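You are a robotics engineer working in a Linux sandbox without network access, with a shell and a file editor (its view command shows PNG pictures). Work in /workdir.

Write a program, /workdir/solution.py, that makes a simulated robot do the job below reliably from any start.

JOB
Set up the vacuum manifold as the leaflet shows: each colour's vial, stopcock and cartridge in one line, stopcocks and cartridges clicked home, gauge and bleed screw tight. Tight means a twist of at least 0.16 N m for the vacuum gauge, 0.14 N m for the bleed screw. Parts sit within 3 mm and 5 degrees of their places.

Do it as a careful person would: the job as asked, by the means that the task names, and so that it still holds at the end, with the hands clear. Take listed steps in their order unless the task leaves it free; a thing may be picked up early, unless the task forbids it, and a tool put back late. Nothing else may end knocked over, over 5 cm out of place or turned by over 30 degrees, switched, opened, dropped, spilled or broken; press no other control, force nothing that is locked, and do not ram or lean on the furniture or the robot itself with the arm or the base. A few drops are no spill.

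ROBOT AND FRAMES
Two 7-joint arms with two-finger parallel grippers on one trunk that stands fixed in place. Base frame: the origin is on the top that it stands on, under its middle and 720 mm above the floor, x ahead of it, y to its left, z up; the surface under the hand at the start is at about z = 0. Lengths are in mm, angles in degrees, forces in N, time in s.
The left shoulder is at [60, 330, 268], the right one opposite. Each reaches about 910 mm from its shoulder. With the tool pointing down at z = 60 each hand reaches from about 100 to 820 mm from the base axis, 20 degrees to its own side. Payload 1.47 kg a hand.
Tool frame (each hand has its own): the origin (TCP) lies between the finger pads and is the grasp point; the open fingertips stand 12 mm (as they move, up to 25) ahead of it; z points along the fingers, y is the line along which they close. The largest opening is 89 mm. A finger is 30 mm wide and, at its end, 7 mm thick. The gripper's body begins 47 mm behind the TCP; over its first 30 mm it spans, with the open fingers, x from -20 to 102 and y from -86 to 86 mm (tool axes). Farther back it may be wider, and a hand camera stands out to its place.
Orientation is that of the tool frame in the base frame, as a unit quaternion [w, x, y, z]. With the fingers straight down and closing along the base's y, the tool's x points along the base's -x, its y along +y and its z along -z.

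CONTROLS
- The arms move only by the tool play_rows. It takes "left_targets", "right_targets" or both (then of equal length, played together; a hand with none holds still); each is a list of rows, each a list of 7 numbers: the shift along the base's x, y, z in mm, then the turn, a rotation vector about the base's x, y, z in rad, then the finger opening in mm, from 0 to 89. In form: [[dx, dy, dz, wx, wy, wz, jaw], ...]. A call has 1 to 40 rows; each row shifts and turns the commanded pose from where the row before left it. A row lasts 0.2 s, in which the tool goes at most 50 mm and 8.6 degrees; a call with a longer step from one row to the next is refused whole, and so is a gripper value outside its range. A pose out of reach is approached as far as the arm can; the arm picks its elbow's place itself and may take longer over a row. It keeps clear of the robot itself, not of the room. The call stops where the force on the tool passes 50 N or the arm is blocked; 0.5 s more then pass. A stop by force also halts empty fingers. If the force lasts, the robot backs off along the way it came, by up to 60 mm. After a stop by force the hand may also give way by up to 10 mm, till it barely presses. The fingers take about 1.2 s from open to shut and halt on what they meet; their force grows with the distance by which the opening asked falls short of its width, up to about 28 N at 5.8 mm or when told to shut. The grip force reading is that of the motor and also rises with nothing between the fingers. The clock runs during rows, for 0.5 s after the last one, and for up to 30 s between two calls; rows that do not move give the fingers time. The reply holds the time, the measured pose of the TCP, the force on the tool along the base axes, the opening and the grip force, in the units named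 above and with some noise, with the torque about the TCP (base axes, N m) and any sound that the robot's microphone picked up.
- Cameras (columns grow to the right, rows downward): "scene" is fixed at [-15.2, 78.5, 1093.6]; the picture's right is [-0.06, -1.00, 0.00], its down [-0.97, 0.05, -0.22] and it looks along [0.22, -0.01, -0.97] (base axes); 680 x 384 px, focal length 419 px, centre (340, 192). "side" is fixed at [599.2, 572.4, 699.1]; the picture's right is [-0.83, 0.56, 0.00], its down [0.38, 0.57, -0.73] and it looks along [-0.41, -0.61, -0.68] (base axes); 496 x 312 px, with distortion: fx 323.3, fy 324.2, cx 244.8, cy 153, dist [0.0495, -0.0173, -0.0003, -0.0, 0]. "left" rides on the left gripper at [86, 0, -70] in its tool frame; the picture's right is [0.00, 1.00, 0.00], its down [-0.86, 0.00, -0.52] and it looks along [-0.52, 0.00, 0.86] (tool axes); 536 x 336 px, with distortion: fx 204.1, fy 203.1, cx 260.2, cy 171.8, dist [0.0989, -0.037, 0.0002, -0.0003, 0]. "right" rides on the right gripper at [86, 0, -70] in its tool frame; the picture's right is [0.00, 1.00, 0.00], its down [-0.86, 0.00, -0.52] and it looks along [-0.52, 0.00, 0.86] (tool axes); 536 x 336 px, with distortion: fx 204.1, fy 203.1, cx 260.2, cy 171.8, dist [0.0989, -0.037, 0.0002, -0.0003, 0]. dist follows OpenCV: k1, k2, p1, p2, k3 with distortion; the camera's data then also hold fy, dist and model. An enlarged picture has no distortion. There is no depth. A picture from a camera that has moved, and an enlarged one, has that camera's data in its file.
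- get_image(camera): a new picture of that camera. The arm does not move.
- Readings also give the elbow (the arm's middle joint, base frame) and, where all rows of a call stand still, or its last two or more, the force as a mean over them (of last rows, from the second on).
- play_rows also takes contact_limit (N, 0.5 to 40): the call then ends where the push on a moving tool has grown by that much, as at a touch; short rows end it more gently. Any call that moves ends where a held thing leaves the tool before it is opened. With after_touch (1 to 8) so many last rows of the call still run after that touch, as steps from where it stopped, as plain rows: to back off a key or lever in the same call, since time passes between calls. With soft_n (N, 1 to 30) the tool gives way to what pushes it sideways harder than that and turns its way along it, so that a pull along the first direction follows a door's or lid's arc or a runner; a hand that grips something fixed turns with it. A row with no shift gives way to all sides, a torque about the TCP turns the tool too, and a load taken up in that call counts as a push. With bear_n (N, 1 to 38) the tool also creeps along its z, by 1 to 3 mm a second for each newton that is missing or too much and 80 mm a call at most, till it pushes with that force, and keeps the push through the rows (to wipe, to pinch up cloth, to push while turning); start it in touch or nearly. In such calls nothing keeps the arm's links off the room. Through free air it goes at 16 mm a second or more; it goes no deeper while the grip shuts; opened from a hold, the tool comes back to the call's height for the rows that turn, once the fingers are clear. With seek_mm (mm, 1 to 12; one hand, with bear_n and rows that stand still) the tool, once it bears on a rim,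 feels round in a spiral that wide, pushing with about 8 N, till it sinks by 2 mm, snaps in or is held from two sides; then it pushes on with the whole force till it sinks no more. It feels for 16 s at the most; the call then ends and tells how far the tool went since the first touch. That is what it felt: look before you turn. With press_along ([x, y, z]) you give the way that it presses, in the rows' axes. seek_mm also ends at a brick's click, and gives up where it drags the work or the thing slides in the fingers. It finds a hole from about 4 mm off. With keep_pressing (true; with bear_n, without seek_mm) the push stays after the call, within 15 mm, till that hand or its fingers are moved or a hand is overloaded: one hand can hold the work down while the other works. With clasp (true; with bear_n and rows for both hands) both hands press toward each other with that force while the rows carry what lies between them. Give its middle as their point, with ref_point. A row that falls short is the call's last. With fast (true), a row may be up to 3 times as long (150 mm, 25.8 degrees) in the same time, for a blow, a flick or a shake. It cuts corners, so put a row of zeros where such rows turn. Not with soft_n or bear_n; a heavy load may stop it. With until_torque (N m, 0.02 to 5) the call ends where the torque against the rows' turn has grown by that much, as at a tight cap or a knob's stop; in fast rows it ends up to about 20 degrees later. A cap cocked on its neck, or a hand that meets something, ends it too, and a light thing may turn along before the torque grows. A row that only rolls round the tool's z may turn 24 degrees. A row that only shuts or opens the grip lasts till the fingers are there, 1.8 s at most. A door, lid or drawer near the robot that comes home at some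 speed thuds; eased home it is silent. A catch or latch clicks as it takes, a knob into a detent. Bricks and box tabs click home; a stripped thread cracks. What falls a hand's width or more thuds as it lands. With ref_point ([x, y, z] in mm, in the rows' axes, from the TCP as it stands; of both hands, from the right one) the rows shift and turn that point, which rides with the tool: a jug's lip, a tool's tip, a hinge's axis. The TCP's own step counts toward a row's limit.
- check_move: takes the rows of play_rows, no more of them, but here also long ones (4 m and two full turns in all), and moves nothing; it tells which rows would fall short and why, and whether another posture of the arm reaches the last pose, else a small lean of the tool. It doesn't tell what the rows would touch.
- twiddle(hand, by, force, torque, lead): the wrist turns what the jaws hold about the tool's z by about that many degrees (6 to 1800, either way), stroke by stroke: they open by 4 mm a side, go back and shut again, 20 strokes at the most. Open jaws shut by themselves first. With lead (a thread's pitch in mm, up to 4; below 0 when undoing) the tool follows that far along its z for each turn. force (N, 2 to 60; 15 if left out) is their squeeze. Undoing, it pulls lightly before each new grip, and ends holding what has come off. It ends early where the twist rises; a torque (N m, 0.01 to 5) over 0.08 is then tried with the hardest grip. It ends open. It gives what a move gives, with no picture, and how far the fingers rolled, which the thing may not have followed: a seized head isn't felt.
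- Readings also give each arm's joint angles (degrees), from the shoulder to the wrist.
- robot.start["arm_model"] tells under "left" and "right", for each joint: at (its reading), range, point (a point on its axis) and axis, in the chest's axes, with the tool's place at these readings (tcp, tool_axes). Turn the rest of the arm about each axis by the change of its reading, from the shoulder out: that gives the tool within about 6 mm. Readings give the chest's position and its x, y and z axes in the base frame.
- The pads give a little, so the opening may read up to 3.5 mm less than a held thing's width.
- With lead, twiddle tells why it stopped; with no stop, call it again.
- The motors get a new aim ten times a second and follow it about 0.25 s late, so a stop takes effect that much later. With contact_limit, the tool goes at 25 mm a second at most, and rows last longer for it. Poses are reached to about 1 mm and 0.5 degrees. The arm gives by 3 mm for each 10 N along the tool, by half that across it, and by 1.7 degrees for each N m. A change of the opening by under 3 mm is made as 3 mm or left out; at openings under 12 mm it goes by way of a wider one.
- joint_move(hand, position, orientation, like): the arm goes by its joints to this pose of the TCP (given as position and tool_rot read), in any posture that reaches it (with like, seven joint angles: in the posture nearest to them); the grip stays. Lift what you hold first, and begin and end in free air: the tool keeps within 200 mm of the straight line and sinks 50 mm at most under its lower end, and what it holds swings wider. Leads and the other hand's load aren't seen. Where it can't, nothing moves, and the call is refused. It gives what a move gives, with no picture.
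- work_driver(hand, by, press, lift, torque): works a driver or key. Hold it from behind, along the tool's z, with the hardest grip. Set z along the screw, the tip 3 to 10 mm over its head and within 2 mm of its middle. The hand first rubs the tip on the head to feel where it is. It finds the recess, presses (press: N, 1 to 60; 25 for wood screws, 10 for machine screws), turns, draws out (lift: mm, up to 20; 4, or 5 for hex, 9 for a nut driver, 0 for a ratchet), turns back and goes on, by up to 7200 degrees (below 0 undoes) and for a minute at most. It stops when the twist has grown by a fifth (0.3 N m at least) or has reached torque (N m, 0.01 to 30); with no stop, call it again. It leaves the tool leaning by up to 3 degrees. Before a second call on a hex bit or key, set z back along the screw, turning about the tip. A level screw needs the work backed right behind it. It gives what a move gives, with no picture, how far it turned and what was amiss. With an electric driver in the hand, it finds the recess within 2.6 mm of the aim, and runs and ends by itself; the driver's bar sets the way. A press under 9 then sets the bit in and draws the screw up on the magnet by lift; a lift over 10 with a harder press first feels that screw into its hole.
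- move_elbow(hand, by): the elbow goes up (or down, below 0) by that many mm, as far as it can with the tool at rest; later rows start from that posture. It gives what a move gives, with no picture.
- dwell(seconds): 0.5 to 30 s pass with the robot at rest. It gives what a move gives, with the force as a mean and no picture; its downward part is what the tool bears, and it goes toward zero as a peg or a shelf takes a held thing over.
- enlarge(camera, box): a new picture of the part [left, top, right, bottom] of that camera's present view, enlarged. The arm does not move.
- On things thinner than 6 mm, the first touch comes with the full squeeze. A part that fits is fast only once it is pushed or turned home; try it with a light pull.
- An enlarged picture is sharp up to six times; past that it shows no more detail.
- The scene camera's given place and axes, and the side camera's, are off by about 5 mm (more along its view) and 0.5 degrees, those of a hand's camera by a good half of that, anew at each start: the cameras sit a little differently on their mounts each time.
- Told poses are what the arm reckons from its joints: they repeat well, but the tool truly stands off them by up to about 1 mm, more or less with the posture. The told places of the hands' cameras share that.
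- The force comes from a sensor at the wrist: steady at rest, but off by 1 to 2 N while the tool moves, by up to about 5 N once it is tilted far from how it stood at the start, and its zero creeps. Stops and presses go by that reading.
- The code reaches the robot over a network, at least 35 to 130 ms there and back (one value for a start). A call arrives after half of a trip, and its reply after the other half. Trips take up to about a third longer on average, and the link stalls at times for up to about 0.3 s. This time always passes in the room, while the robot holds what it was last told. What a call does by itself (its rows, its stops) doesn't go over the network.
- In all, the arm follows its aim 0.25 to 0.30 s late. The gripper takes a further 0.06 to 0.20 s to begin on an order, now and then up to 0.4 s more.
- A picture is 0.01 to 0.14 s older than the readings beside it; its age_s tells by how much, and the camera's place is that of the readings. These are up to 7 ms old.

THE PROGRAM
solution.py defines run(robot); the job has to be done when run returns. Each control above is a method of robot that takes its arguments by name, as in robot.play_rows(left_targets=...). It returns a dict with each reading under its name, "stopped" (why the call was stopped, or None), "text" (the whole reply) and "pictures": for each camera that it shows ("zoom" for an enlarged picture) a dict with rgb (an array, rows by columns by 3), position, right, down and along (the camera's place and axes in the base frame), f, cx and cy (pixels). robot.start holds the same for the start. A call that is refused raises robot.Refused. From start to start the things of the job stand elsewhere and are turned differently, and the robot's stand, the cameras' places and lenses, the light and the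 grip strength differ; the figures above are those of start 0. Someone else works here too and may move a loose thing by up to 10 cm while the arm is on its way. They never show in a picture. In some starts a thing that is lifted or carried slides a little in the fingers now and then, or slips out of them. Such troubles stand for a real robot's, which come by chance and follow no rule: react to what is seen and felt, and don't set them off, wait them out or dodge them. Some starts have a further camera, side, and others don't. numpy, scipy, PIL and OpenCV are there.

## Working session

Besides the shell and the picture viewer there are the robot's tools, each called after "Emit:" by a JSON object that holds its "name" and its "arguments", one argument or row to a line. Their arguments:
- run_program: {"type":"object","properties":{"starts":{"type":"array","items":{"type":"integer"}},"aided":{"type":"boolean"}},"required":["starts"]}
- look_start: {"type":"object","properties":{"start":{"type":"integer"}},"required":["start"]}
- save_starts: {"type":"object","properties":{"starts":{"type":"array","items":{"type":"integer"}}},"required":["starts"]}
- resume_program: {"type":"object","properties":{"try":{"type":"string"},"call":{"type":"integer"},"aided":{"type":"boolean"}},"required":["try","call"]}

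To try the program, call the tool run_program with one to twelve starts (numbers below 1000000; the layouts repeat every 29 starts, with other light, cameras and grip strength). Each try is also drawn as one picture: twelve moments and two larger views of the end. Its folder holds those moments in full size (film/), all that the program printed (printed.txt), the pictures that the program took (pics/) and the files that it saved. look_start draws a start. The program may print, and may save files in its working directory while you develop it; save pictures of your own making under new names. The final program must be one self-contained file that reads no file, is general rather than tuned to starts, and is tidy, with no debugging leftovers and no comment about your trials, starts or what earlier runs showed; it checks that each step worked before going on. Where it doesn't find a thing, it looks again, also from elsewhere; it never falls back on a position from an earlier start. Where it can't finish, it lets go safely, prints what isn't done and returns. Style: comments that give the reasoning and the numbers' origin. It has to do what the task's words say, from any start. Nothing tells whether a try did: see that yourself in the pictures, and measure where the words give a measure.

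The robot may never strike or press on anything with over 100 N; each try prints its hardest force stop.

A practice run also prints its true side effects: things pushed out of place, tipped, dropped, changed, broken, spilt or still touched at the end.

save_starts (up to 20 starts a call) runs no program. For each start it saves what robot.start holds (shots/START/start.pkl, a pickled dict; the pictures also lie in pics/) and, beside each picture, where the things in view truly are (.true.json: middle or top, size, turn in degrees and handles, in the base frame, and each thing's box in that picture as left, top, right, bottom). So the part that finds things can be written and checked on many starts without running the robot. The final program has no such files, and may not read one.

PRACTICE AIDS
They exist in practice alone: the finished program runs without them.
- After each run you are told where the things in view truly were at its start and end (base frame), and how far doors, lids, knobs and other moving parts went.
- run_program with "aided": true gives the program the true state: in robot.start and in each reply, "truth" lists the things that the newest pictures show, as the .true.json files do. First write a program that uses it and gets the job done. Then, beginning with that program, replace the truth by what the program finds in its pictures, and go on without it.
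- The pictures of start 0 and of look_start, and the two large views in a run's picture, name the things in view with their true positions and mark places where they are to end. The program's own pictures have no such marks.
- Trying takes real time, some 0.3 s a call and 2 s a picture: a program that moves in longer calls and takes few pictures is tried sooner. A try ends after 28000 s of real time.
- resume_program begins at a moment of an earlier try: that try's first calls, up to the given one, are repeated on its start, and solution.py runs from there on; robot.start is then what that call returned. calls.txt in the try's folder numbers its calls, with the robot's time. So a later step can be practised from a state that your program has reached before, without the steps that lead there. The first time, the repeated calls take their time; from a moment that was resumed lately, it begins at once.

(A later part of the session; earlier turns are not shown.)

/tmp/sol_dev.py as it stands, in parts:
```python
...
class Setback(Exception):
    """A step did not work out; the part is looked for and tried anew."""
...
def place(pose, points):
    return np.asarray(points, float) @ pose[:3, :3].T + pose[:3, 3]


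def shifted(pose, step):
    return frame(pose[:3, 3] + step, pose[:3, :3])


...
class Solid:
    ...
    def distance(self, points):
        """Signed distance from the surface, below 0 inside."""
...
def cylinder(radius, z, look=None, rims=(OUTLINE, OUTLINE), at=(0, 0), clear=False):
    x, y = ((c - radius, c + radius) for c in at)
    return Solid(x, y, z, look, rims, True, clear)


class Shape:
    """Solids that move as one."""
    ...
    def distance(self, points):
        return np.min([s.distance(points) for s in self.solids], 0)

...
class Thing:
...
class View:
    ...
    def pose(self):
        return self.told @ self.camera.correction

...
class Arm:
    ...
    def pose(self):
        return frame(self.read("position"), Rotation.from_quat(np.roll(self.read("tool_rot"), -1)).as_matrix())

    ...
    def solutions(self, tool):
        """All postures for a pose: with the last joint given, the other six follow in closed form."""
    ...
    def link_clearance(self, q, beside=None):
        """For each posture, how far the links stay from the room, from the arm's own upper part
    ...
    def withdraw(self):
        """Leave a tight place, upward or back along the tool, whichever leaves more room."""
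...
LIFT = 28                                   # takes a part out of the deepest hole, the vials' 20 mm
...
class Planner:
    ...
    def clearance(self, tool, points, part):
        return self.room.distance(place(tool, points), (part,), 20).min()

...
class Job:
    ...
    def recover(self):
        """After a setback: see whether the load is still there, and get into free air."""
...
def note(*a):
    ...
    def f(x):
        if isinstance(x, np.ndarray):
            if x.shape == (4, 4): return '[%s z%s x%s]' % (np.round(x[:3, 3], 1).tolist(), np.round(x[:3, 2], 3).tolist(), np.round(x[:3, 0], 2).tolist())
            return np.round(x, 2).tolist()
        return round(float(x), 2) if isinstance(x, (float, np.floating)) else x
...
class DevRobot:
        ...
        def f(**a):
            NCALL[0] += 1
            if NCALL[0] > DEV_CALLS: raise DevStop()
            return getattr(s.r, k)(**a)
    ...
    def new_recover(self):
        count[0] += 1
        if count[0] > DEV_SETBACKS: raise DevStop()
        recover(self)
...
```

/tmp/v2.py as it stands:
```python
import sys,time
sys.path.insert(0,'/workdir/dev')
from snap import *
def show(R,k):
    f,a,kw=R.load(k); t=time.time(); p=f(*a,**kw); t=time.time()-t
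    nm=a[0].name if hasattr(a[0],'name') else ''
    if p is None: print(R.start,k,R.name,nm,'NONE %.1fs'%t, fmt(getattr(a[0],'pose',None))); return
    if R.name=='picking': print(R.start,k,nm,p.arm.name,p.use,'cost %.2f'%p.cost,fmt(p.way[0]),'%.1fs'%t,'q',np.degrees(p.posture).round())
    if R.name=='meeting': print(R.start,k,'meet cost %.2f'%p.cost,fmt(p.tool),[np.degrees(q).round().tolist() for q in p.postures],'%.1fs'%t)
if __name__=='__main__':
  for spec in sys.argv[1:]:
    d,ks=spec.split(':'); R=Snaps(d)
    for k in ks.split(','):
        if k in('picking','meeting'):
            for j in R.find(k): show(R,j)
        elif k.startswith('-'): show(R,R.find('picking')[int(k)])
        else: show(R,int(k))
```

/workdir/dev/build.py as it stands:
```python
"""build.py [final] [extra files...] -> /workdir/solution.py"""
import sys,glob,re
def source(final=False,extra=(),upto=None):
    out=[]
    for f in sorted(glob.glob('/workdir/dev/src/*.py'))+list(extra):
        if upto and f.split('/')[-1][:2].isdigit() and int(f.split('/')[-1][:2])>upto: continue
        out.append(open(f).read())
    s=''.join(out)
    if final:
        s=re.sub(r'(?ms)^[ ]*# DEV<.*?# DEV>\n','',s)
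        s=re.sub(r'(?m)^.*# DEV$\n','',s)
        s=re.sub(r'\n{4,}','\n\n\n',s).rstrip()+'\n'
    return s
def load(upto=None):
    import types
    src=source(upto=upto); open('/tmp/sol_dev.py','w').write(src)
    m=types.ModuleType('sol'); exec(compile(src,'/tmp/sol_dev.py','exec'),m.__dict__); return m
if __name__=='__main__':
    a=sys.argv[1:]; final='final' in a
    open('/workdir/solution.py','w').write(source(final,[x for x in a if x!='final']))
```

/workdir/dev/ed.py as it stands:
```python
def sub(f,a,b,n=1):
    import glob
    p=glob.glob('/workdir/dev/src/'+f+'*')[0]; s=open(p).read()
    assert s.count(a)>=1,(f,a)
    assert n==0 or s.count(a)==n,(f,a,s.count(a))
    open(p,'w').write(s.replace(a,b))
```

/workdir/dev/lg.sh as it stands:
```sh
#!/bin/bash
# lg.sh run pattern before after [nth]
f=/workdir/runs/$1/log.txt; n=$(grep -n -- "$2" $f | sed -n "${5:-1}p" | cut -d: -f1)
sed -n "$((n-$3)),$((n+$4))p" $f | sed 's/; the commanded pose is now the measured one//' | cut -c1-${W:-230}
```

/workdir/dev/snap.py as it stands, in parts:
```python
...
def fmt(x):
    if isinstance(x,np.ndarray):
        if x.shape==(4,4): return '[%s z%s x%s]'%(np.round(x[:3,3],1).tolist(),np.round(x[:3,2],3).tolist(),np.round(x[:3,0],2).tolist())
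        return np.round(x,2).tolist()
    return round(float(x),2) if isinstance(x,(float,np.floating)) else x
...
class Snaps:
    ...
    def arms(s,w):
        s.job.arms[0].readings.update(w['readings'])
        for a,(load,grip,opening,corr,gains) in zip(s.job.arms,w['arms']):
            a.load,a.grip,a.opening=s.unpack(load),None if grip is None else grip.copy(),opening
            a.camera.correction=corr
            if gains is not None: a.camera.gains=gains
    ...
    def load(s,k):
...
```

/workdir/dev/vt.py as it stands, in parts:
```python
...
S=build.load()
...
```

```bash
cd /workdir && cat > /tmp/e3.py <<'E'
import sys; sys.path.insert(0,'/workdir/dev')
from ed import sub
sub('04','''        # The column and its cable socket, with the 10 mm that the controller keeps from them.
        self.base = Thing("base", Shape(cylinder(75, (0, 16)), cylinder(72, (16, 330)),''','''        # The column and its cable socket, with the few mm that the controller keeps from them.
        self.base = Thing("base", Shape(cylinder(66, (0, 24)), cylinder(71, (24, 330)),''')
sub('01','''    """A step did not work out; the part is looked for and tried anew."""
''','''    """A step did not work out; the part is looked for and tried anew."""
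    blame = 1       # how far it counts against the way the part is held
''')
sub('01','''    """An arm can't get to where it should."""
''','''    """An arm can't get to where it should."""
    blame = 0.5


class Moved(Setback):
    """The manifold isn't where the plan had it."""
    blame = 0
''')
sub('05','raise Setback("the manifold has moved")','raise Moved("the manifold has moved")')
sub('07','''    def recover(self):
        """After a setback: see whether the load is still there, and get into free air."""
        if self.attempt:
            self.planner.failures.append(self.attempt)
        self.misses += 1
''','''    def recover(self, setback):
        """After a setback: see whether the load is still there, and get into free air."""
        print(setback)
        note('SETBACK', setback)  # DEV
        if self.attempt and setback.blame:
            self.planner.failures.append(self.attempt)
        self.misses += setback.blame
''')
sub('07','''            try:
                arm.withdraw()
            except Setback as setback:
                print(setback)

    def do_step''','''            try:
                arm.withdraw()
            except Setback as further:
                print(further)

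    def do_step''')
sub('07','''                print(setback)
                note('SETBACK', setback)  # DEV
                stages[part] += 1
                self.recover()''','''                stages[part] += 1
                self.recover(setback)''')
sub('07','''                print(setback)
                self.recover()
        return False''','''                self.recover(setback)
        return False''')
sub('09','''    def new_recover(self):''','''    def new_recover(self, s):''')
sub('09','''        recover(self)
''','''        recover(self, s)
''')
E
python /tmp/e3.py && python dev/build.py && timeout 200 python /tmp/v2.py 021_start99:140; W=260 dev/lg.sh 021_start111 "can't get at" 16 22;  W=260 dev/lg.sh 021_start104 "isn't seen" 14 22
```

```text
99 140 picking blue stopcock NONE 8.6s [[105.5, -404.7, 6.5] z[-0.839, -0.545, -0.0] x[-0.51, 0.79, -0.34]]
track yellow stopcock 0.8 [[436.0, 36.4, 6.5] z[0.991, -0.133, -0.0] x[-0.12, -0.93, -0.34]] moved 0.28 pic #579 err [-1.2, 0.1, -0.4] tilt 90/90 yaw 83.0
   . 1197.1 #580 l play_  [460.4, 30.8, 82.3] F [-0.2, -0.1, -0.8] gap 32.0 
   . 1201.4 #581 l play_ {'contact_limit': 4} [441.2, 33.6, 29.3] F [-0.5, -0.1, -0.9] gap 32.0 
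   . 1202.8 #582 l play_  [441.5, 33.8, 29.3] F [-0.4, 0.2, -0.6] gap 18.4 
   . 1204.3 #583 l play_  [441.4, 33.7, 85.5] F [-0.7, 0.0, -1.1] gap 18.4 
@122 seating took 0.0
@123 meeting took 0.1
PASS yellow stopcock left [[329.7, -75.8, 176.7] z[-0.0, -0.574, -0.819] x[-0.0, 0.82, -0.57]] cost 1.12 grip [[0.0, 0.0, 47.5] z[0.0, 0.0, -1.0] x[1.0, -0.0, 0.0]]
   . 1205.4 #584 r play_  [230.8, -709.6, 399.8] F [-2.9, 0.8, 0.2] gap 26.9 
   . 1206.8 #585 l joint {'dq': 0.3} [440.4, 32.9, 145.8] F [-0.2, 0.0, -1.0] gap 18.4 
   . 1212.6 #586 l joint {'dq': 7.2} [329.4, -76.2, 176.3] F [-0.5, 0.0, -1.0] gap 18.4 
   . 1217.8 #587 r joint {'dq': 0.4} [333.2, -181.1, 287.6] F [-3.2, 0.7, 0.1] gap 26.9 
@124 fit_grip
fit_grip yellow stopcock 2 0.75 tip,top moved [[-0.31, 0.09, -0.4], [-0.39, -0.03, -0.19]] grip [[-2.6, 2.8, 23.0] z[-0.943, -0.005, -0.332] x[-0.09, -0.96, 0.26]] pic #589 err [-0.2, 0.6, -0.0] tilt 36/35 yaw -71.0
   . 1219.0 #590 r play_  [333.4, -181.3, 287.7] F [-3.3, 0.5, 0.1] gap 26.9 
   . 1219.9 #591 r play_  [333.3, -181.3, 287.6] F [-3.2, 0.4, 0.2] gap 26.9 
SETBACK the other hand can't get at the yellow stopcock
   . 1220.7 #592 l play_  [329.7, -76.2, 176.3] F [-0.4, 0.3, -1.0] gap 18.4 
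@125 seating took 0.0
@126 meeting took 0.1
PASS yellow stopcock left [[329.7, -175.8, 176.1] z[-0.0, -0.577, -0.816] x[-0.01, 0.82, -0.58]] cost 1.39 grip [[0.0, 0.0, 47.5] z[0.0, 0.0, -1.0] x[1.0, -0.0, 0.0]]
   . 1221.7 #593 r play_  [333.3, -181.3, 287.7] F [-3.2, 0.3, 0.2] gap 26.9 
   . 1223.7 #594 r joint {'dq': 0.7} [229.7, -710.7, 400.6] F [-3.0, 0.8, 0.4] gap 26.9 
   . 1224.9 #595 l joint {'dq': 0.8} [329.4, -176.9, 176.1] F [-0.8, -0.4, -1.0] gap 18.4 
   . 1227.5 #596 r joint {'dq': 1.7} [333.2, -282.8, 288.4] F [-3.2, 0.6, 0.2] gap 26.9 
@127 fit_grip
fit_grip yellow stopcock 2 0.73 tip,top moved [[0.54, -0.31, 0.28], [0.59, -0.13, 0.16]] grip [[-2.1, 2.5, 23.3] z[-0.942, 0.001, -0.337] x[-0.09, -0.97, 0.24]] pic #598 err [-0.3, 1.4, -1.4] tilt 35/35 yaw -71.0
   . 1228.8 #599 r play_  [333.2, -282.7, 288.3] F [-3.1, 0.6, 0.2] gap 26.9 
   . 1229.6 #600 r play_  [333.2, -282.7, 288.2] F [-3.2, 0.7, 0.2] gap 26.9 
SETBACK the other hand can't get at the yellow stopcock
   . 1230.4 #601 l play_  [329.6, -175.7, 176.2] F [-0.7, 0.0, -1.1] gap 18.4 
@128 staging took 2.0
ASIDE yellow stopcock left [[189.4, 159.1, 29.7] z[0.0, 0.342, -0.94] x[0.0, 0.94, 0.34]]
   . 1234.3 #602 l joint {'dq': 0.6} [275.3, -73.2, 316.6] F [-0.8, -0.3, -0.7] gap 18.4 
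   . 1235.9 #603 l joint {'dq': 0.3} [189.1, 159.5, 89.4] F [-0.3, 0.0, -0.6] gap 18.4 
   . 1236.8 #605 l play_  [190.0, 158.9, 90.2] F [-0.7, 0.0, -1.0] gap 18.4 
   . 1241.4 #606 l play_ {'contact_limit': 3} [189.8, 159.0, 29.4] F [-0.3, -0.4, -0.5] gap 18.4 ["stopped in row 20 (left hand): the force on the tool changed by as much as was asked; the commanded pose now lies on the row's line, as far along as the tool got
   . 1242.6 #607 l play_  [189.8, 159.0, 29.3] F [-0.6, 0.0, -0.8] gap 32.0 
   . 1244.2 #608 l play_  [189.6, 158.8, 85.5] F [-0.7, 0.0, -1.0] gap 32.0 
   . 729.3 #339 l play_ {'contact_limit': 4} [453.8, 320.6, 26.9] F [-0.8, -1.0, 0.8] gap 32.5 
   . 730.8 #340 l play_  [453.5, 320.5, 26.7] F [-0.9, -0.9, 0.7] gap 18.5 
   . 732.2 #341 l play_  [453.2, 320.6, 83.0] F [-1.0, -0.5, 0.6] gap 18.5 
@72 seating took 0.0
@73 meeting took 0.0
PASS yellow stopcock left [[329.6, -75.1, 174.9] z[-0.0, -0.706, -0.708] x[-0.0, 0.71, -0.71]] cost 0.51 grip [[0.0, 0.0, 43.5] z[0.0, 0.0, -1.0] x[1.0, -0.0, 0.0]]
   . 734.1 #342 r play_  [229.3, -710.3, 399.5] F [-0.1, -0.2, 0.1] gap 27.2 
   . 736.7 #343 l joint {'dq': 0.3} [329.9, -75.9, 234.9] F [-3.3, -1.1, -1.0] gap 17.9 
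   . 737.9 #344 l joint {'dq': 4.9} [330.3, -75.1, 174.8] F [-3.1, -1.0, -1.4] gap 12.3 
   . 740.0 #345 r joint {'dq': 0.3} [331.8, -197.9, 269.4] F [-1.0, -0.5, -0.1] gap 27.2 
@74 fit_grip
fit_grip yellow stopcock 2 0.19 tip,top moved [[-5.47, -0.93, -21.1], [-1.66, -0.68, -6.95]] grip [[-5.5, 1.9, -0.9] z[-0.864, 0.007, 0.503] x[0.21, -0.91, 0.37]] pic #347 err [-1.4, -3.4, 2.8] tilt 75/57 yaw 11.0
   . 741.3 #348 r play_  [332.1, -198.1, 269.5] F [-1.0, -0.4, -0.1] gap 27.2 
   . 742.1 #349 r play_  [332.2, -198.1, 269.5] F [-1.0, -0.5, -0.2] gap 27.2 
SETBACK the yellow stopcock isn't seen in the hand
   . 743.0 #350 l play_  [330.0, -75.2, 174.8] F [-3.2, -0.9, -1.3] gap 12.3 
@75 seating took 0.0
@76 meeting took 0.1
PASS yellow stopcock left [[329.6, 24.9, 244.9] z[-0.0, -0.706, -0.708] x[-0.0, 0.71, -0.71]] cost 0.61 grip [[0.0, 0.0, 43.5] z[0.0, 0.0, -1.0] x[1.0, -0.0, 0.0]]
   . 744.0 #351 r play_  [332.2, -198.1, 269.5] F [-1.0, -0.5, -0.2] gap 27.2 
   . 745.4 #352 l joint {'dq': 1.5} [330.0, 24.9, 245.2] F [-3.2, -0.9, -1.4] gap 12.3 
   . 746.6 #353 r joint {'dq': 0.2} [332.3, -97.4, 338.8] F [-1.1, -0.3, -0.3] gap 27.2 
@77 fit_grip
fit_grip yellow stopcock 2 0.25 tip,top moved [[-3.57, -0.82, -20.85], [-0.72, -0.48, -8.5]] grip [[-3.5, 2.0, -0.6] z[-0.898, 0.01, 0.439] x[0.15, -0.93, 0.32]] pic #355 err [-0.6, -2.0, 2.5] tilt 71/57 yaw 11.0
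   . 747.9 #356 r play_  [332.4, -97.4, 339.1] F [-1.1, -0.3, -0.2] gap 27.2 
   . 748.8 #357 r play_  [332.4, -97.4, 339.1] F [-1.0, -0.3, -0.3] gap 27.2 
SETBACK the yellow stopcock isn't seen in the hand
   . 749.6 #358 l play_  [329.6, 24.8, 244.8] F [-3.2, -1.0, -1.4] gap 12.3 
@78 staging took 0.3
ASIDE yellow stopcock left [[294.9, -240.9, 26.7] z[0.0, 0.0, -1.0] x[-1.0, 0.0, 0.0]]
   . 752.7 #359 r joint {'dq': 1.3} [231.0, -709.6, 399.7] F [-0.4, -0.1, 0.0] gap 27.2 
   . 757.9 #360 l joint {'dq': 0.2} [295.3, -241.3, 86.6] F [-0.7, -0.7, 0.6] gap 12.3 
   . 758.9 #362 l play_  [294.4, -240.2, 86.5] F [-1.0, -0.7, 0.4] gap 12.3 
   . 763.9 #363 l play_ {'contact_limit': 3} [294.5, -241.0, 25.5] F [-1.0, -0.3, 0.9] gap 12.3 ["stopped in row 20 (left hand): the force on the tool changed by as much as was asked; the commanded pose now lies on the row's line, as far along as the tool got"
   . 765.2 #364 l play_  [294.5, -241.0, 25.5] F [-1.1, -0.7, 0.7] gap 26.0 
   . 766.7 #365 l play_  [294.1, -240.6, 81.2] F [-0.8, -0.5, 0.4] gap 26.0 
   . 768.7 #366 l joint {'dq': 0.8} [512.8, 61.9, 170.1] F [-1.0, -0.7, 0.1] gap 26.0 
```

```bash
cd /workdir && cat > /tmp/v3.py <<'E'
import sys,time
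sys.path.insert(0,'/workdir/dev')
from snap import *
R=Snaps('021_start99'); f,a,kw=R.load(140); P=R.job.planner; part=a[0]
rec=[]
old=P.clearance
def cl(tool,points,p):
    c=old(tool,points,p); rec.append((c,tool,points)); return c
P.clearance=cl
f(*a,**kw)
rec.sort(key=lambda r:-r[0])
base=R.job.arms[1].base
for c,tool,points in rec[:8]:
    pts=S.place(tool,points); d=base.distance(pts); k=d.argmin()
    print(round(c,1),fmt(tool),'worst',points[k].round(),(pts[k]-base.pose[:3,3]).round())
E
python /tmp/v3.py
```

```text
20.0 [[101.9, -439.7, 75.6] z[-0.154, 0.476, -0.866] x[0.27, -0.82, -0.5]] worst [-15.  22.  24.] [ 14. -93.  62.]
20.0 [[103.9, -445.9, 86.9] z[-0.154, 0.476, -0.866] x[0.27, -0.82, -0.5]] worst [-15.  22.  24.] [ 16. -99.  74.]
20.0 [[102.5, -441.6, 75.6] z[-0.154, 0.476, -0.866] x[0.27, -0.82, -0.5]] worst [-15.  22.  24.] [ 14. -94.  62.]
20.0 [[104.5, -447.8, 86.9] z[-0.154, 0.476, -0.866] x[0.27, -0.82, -0.5]] worst [-15.  22.  24.] [  16. -101.   74.]
20.0 [[101.9, -439.7, 75.6] z[-0.154, 0.476, -0.866] x[0.27, -0.82, -0.5]] worst [-15.  18.  25.] [ 17. -91.  62.]
20.0 [[103.9, -445.9, 86.9] z[-0.154, 0.476, -0.866] x[0.27, -0.82, -0.5]] worst [-15.  18.  25.] [ 19. -97.  73.]
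20.0 [[102.5, -441.6, 75.6] z[-0.154, 0.476, -0.866] x[0.27, -0.82, -0.5]] worst [-15.  18.  25.] [ 18. -93.  62.]
20.0 [[104.5, -447.8, 86.9] z[-0.154, 0.476, -0.866] x[0.27, -0.82, -0.5]] worst [-15.  18.  25.] [ 20. -99.  73.]
```

```bash
cd /workdir && timeout 300 python dev/why.py 021_start99:140; cat >> /tmp/v3.py <<'E'
seen=0
for c,tool,points in rec:
    if tool[2,3]<35 and c>0:
        arm=R.job.arms[1]; q=arm.solutions(tool)
        s=''
        if len(q):
            cl=arm.link_clearance(q); s='best clear %.1f q %s'%(cl.max(),np.degrees(q[cl.argmax()]).round())
        print(round(c,1),fmt(tool),len(q),s); seen+=1
        if seen>8: break
E
python /tmp/v3.py | tail -9
```

```text
99 140 picking blue stopcock NONE 9.0s [[105.5, -404.7, 6.5] z[-0.839, -0.545, -0.0] x[-0.51, 0.79, -0.34]]
   23280 ('by_place', 1789, 'if held is None or (use == "pass" and held.bare < 8):')
   4494 ('by_place', 1799, 'if self.clearance(tool, points, part) < 0.8 or hand.distance(place(held.grip, part.skin[::3])).min() < 1:')
   390 ('by_direction', 1758, "if abs(closing[2]) > 0.44:      # beyond 26 degrees the lower finger can't get round the part")
   6 ('by_place', 1803, 'if gap < 0.8:')
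  near [('base', 21), ('fittings holder', 84)]
2.8 [[94.4, -416.9, 30.6] z[-0.154, 0.476, -0.866] x[0.27, -0.82, -0.5]] 124 best clear 28.0 q [ -96.   21.   29.  151.  169.  -41. -164.]
2.8 [[94.4, -416.9, 30.6] z[-0.154, 0.476, -0.866] x[0.27, -0.82, -0.5]] 124 best clear 28.0 q [ -96.   21.   29.  151.  169.  -41. -164.]
2.7 [[94.4, -416.9, 30.6] z[-0.154, 0.476, -0.866] x[0.27, -0.82, -0.5]] 124 best clear 28.0 q [ -96.   21.   29.  151.  169.  -41. -164.]
2.7 [[94.4, -416.9, 30.6] z[-0.154, 0.476, -0.866] x[0.27, -0.82, -0.5]] 124 best clear 28.0 q [ -96.   21.   29.  151.  169.  -41. -164.]
2.4 [[95.5, -420.0, 30.0] z[-0.207, 0.636, -0.743] x[0.23, -0.71, -0.67]] 157 best clear 28.0 q [ 35.  93. -83. 159.  62. 114. -60.]
2.4 [[95.5, -420.0, 30.0] z[-0.207, 0.636, -0.743] x[0.23, -0.71, -0.67]] 157 best clear 28.0 q [ 35.  93. -83. 159.  62. 114. -60.]
2.1 [[93.8, -415.0, 30.6] z[-0.154, 0.476, -0.866] x[0.27, -0.82, -0.5]] 124 best clear 28.0 q [ -96.   21.   29.  151.  169.  -41. -164.]
2.1 [[93.8, -415.0, 30.6] z[-0.154, 0.476, -0.866] x[0.27, -0.82, -0.5]] 124 best clear 28.0 q [ -96.   21.   29.  151.  169.  -41. -164.]
1.8 [[95.5, -420.0, 30.0] z[-0.207, 0.636, -0.743] x[0.23, -0.71, -0.67]] 157 best clear 28.0 q [ 35.  93. -83. 159.  62. 114. -60.]
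```

```bash
cd /workdir && cat > /tmp/e4.py <<'E'
import sys; sys.path.insert(0,'/workdir/dev')
from ed import sub
sub('06','''gap = min(gap, self.clearance(shifted(tool, LIFT * Z), points, part))''','''gap = min(gap, self.clearance(shifted(tool, LIFT * Z * standing), points, part))''')
E
python /tmp/e4.py && python dev/build.py && timeout 200 python /tmp/v2.py 021_start99:140; cat dev/tplan.py | head -60
```

```text
99 140 blue stopcock right lay aside cost 22.70 [[93.8, -415.0, 30.6] z[-0.154, 0.476, -0.866] x[0.27, -0.82, -0.5]] 13.7s q [-131.   24.   68.  147.  162.  -56. -152.]
import sys; sys.path.insert(0,'/workdir/dev')
from rv import *
from multiprocessing import Pool
import os
def state(d):
    f=f'/tmp/state_{d}.pkl'
    if os.path.exists(f'/workdir/runs/{d}/state.pkl'): return pickle.load(open(f'/workdir/runs/{d}/state.pkl','rb'))
    if not os.path.exists(f):
        r=Run(d); sc=r.sc; quiet(); V=[r.view(i) for i in range(4)]
        for t in sc.holders+sc.leaflets: t.pose=None
        sc.find_furniture(V); sc.lid.pose=sc.find_line(sc.lid,V); sc.take_stock(V)
        for p in sc.parts:
            U=r.used(p.name)
            if len(U)>1 and all(v.shows(p.middle) for v in U[:2]):
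                q=sc.locate(p,U[:2]); p.pose=p.pose if q is None else q
        pickle.dump([t.pose for t in sc.room.things],open(f,'wb'))
    return pickle.load(open(f,'rb'))
def world(d):
    start=int(d.split('start')[1])
    class R: start=pickle.load(open(f'/workdir/shots/{int(d.split("start")[1])%29}/start.pkl','rb'))
    room=S.Room(); rd=dict(R.start); A=[S.Arm(R,n,room,rd) for n in('left','right')]; A[0].other,A[1].other=A[1],A[0]
    sc=S.Scout(room,A)
    for t,p in zip(room.things,state(d)): t.pose=p
    return sc
def one(d):
    quiet(); sc=world(d); pl=S.Planner(sc); s=f"{d} (layout {int(d.split('start')[1])%29}) tank {sc.tank.pose[:2,3].round()}\n"
    P=sc.parts
    for group in (P[:4],[sc.lid],P[12:],P[4:8],P[8:12]):
        for p in group:
            if p.pose is None: s+=f'   {p.name} no pose\n'; continue
            t0=time.time(); pl.known={}; plan=pl.picking(p); dt=time.time()-t0
            if plan is None: s+=f'   {p.name:16s} {p.middle.round()} NONE {dt:.1f}s\n'
            else:
                t=plan.way[0]; top=S.place(plan.grip,p.length*S.Z)
                line=f"   {p.name:16s} {p.middle.round()} {plan.arm.name[0]} {plan.use:9s} cost {plan.cost:.1f} tilt {S.angle(t[:3,2],-S.Z):.0f} slope {np.degrees(np.arcsin(t[2,1])):.0f} z {t[2,3]:.1f} w {plan.width:.1f}/{plan.opening:.0f} top {top.round(1)} up {plan.way[2][2,3]-plan.way[1][2,3]:.0f} {dt:.1f}s\n"
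                if 'all' in sys.argv or plan.cost>(4.2 if plan.use=='pass' else 2.2) or dt>5: s+=line
            p.pose=sc.seat(p,p.spins[0]); sc.home.add(p)
    return s
if __name__=='__main__':
    runs=[a for a in sys.argv[1:] if a!='all'] or [d.split('/')[-1] for d in sorted(glob.glob('/workdir/runs/015*'))]
    for s in Pool(2).imap(one,runs): print(s,end='',flush=True)
```

```bash
cd /workdir && python -m pyflakes solution.py 2>&1 | head
```

```text
python3.13: No module named pyflakes
```

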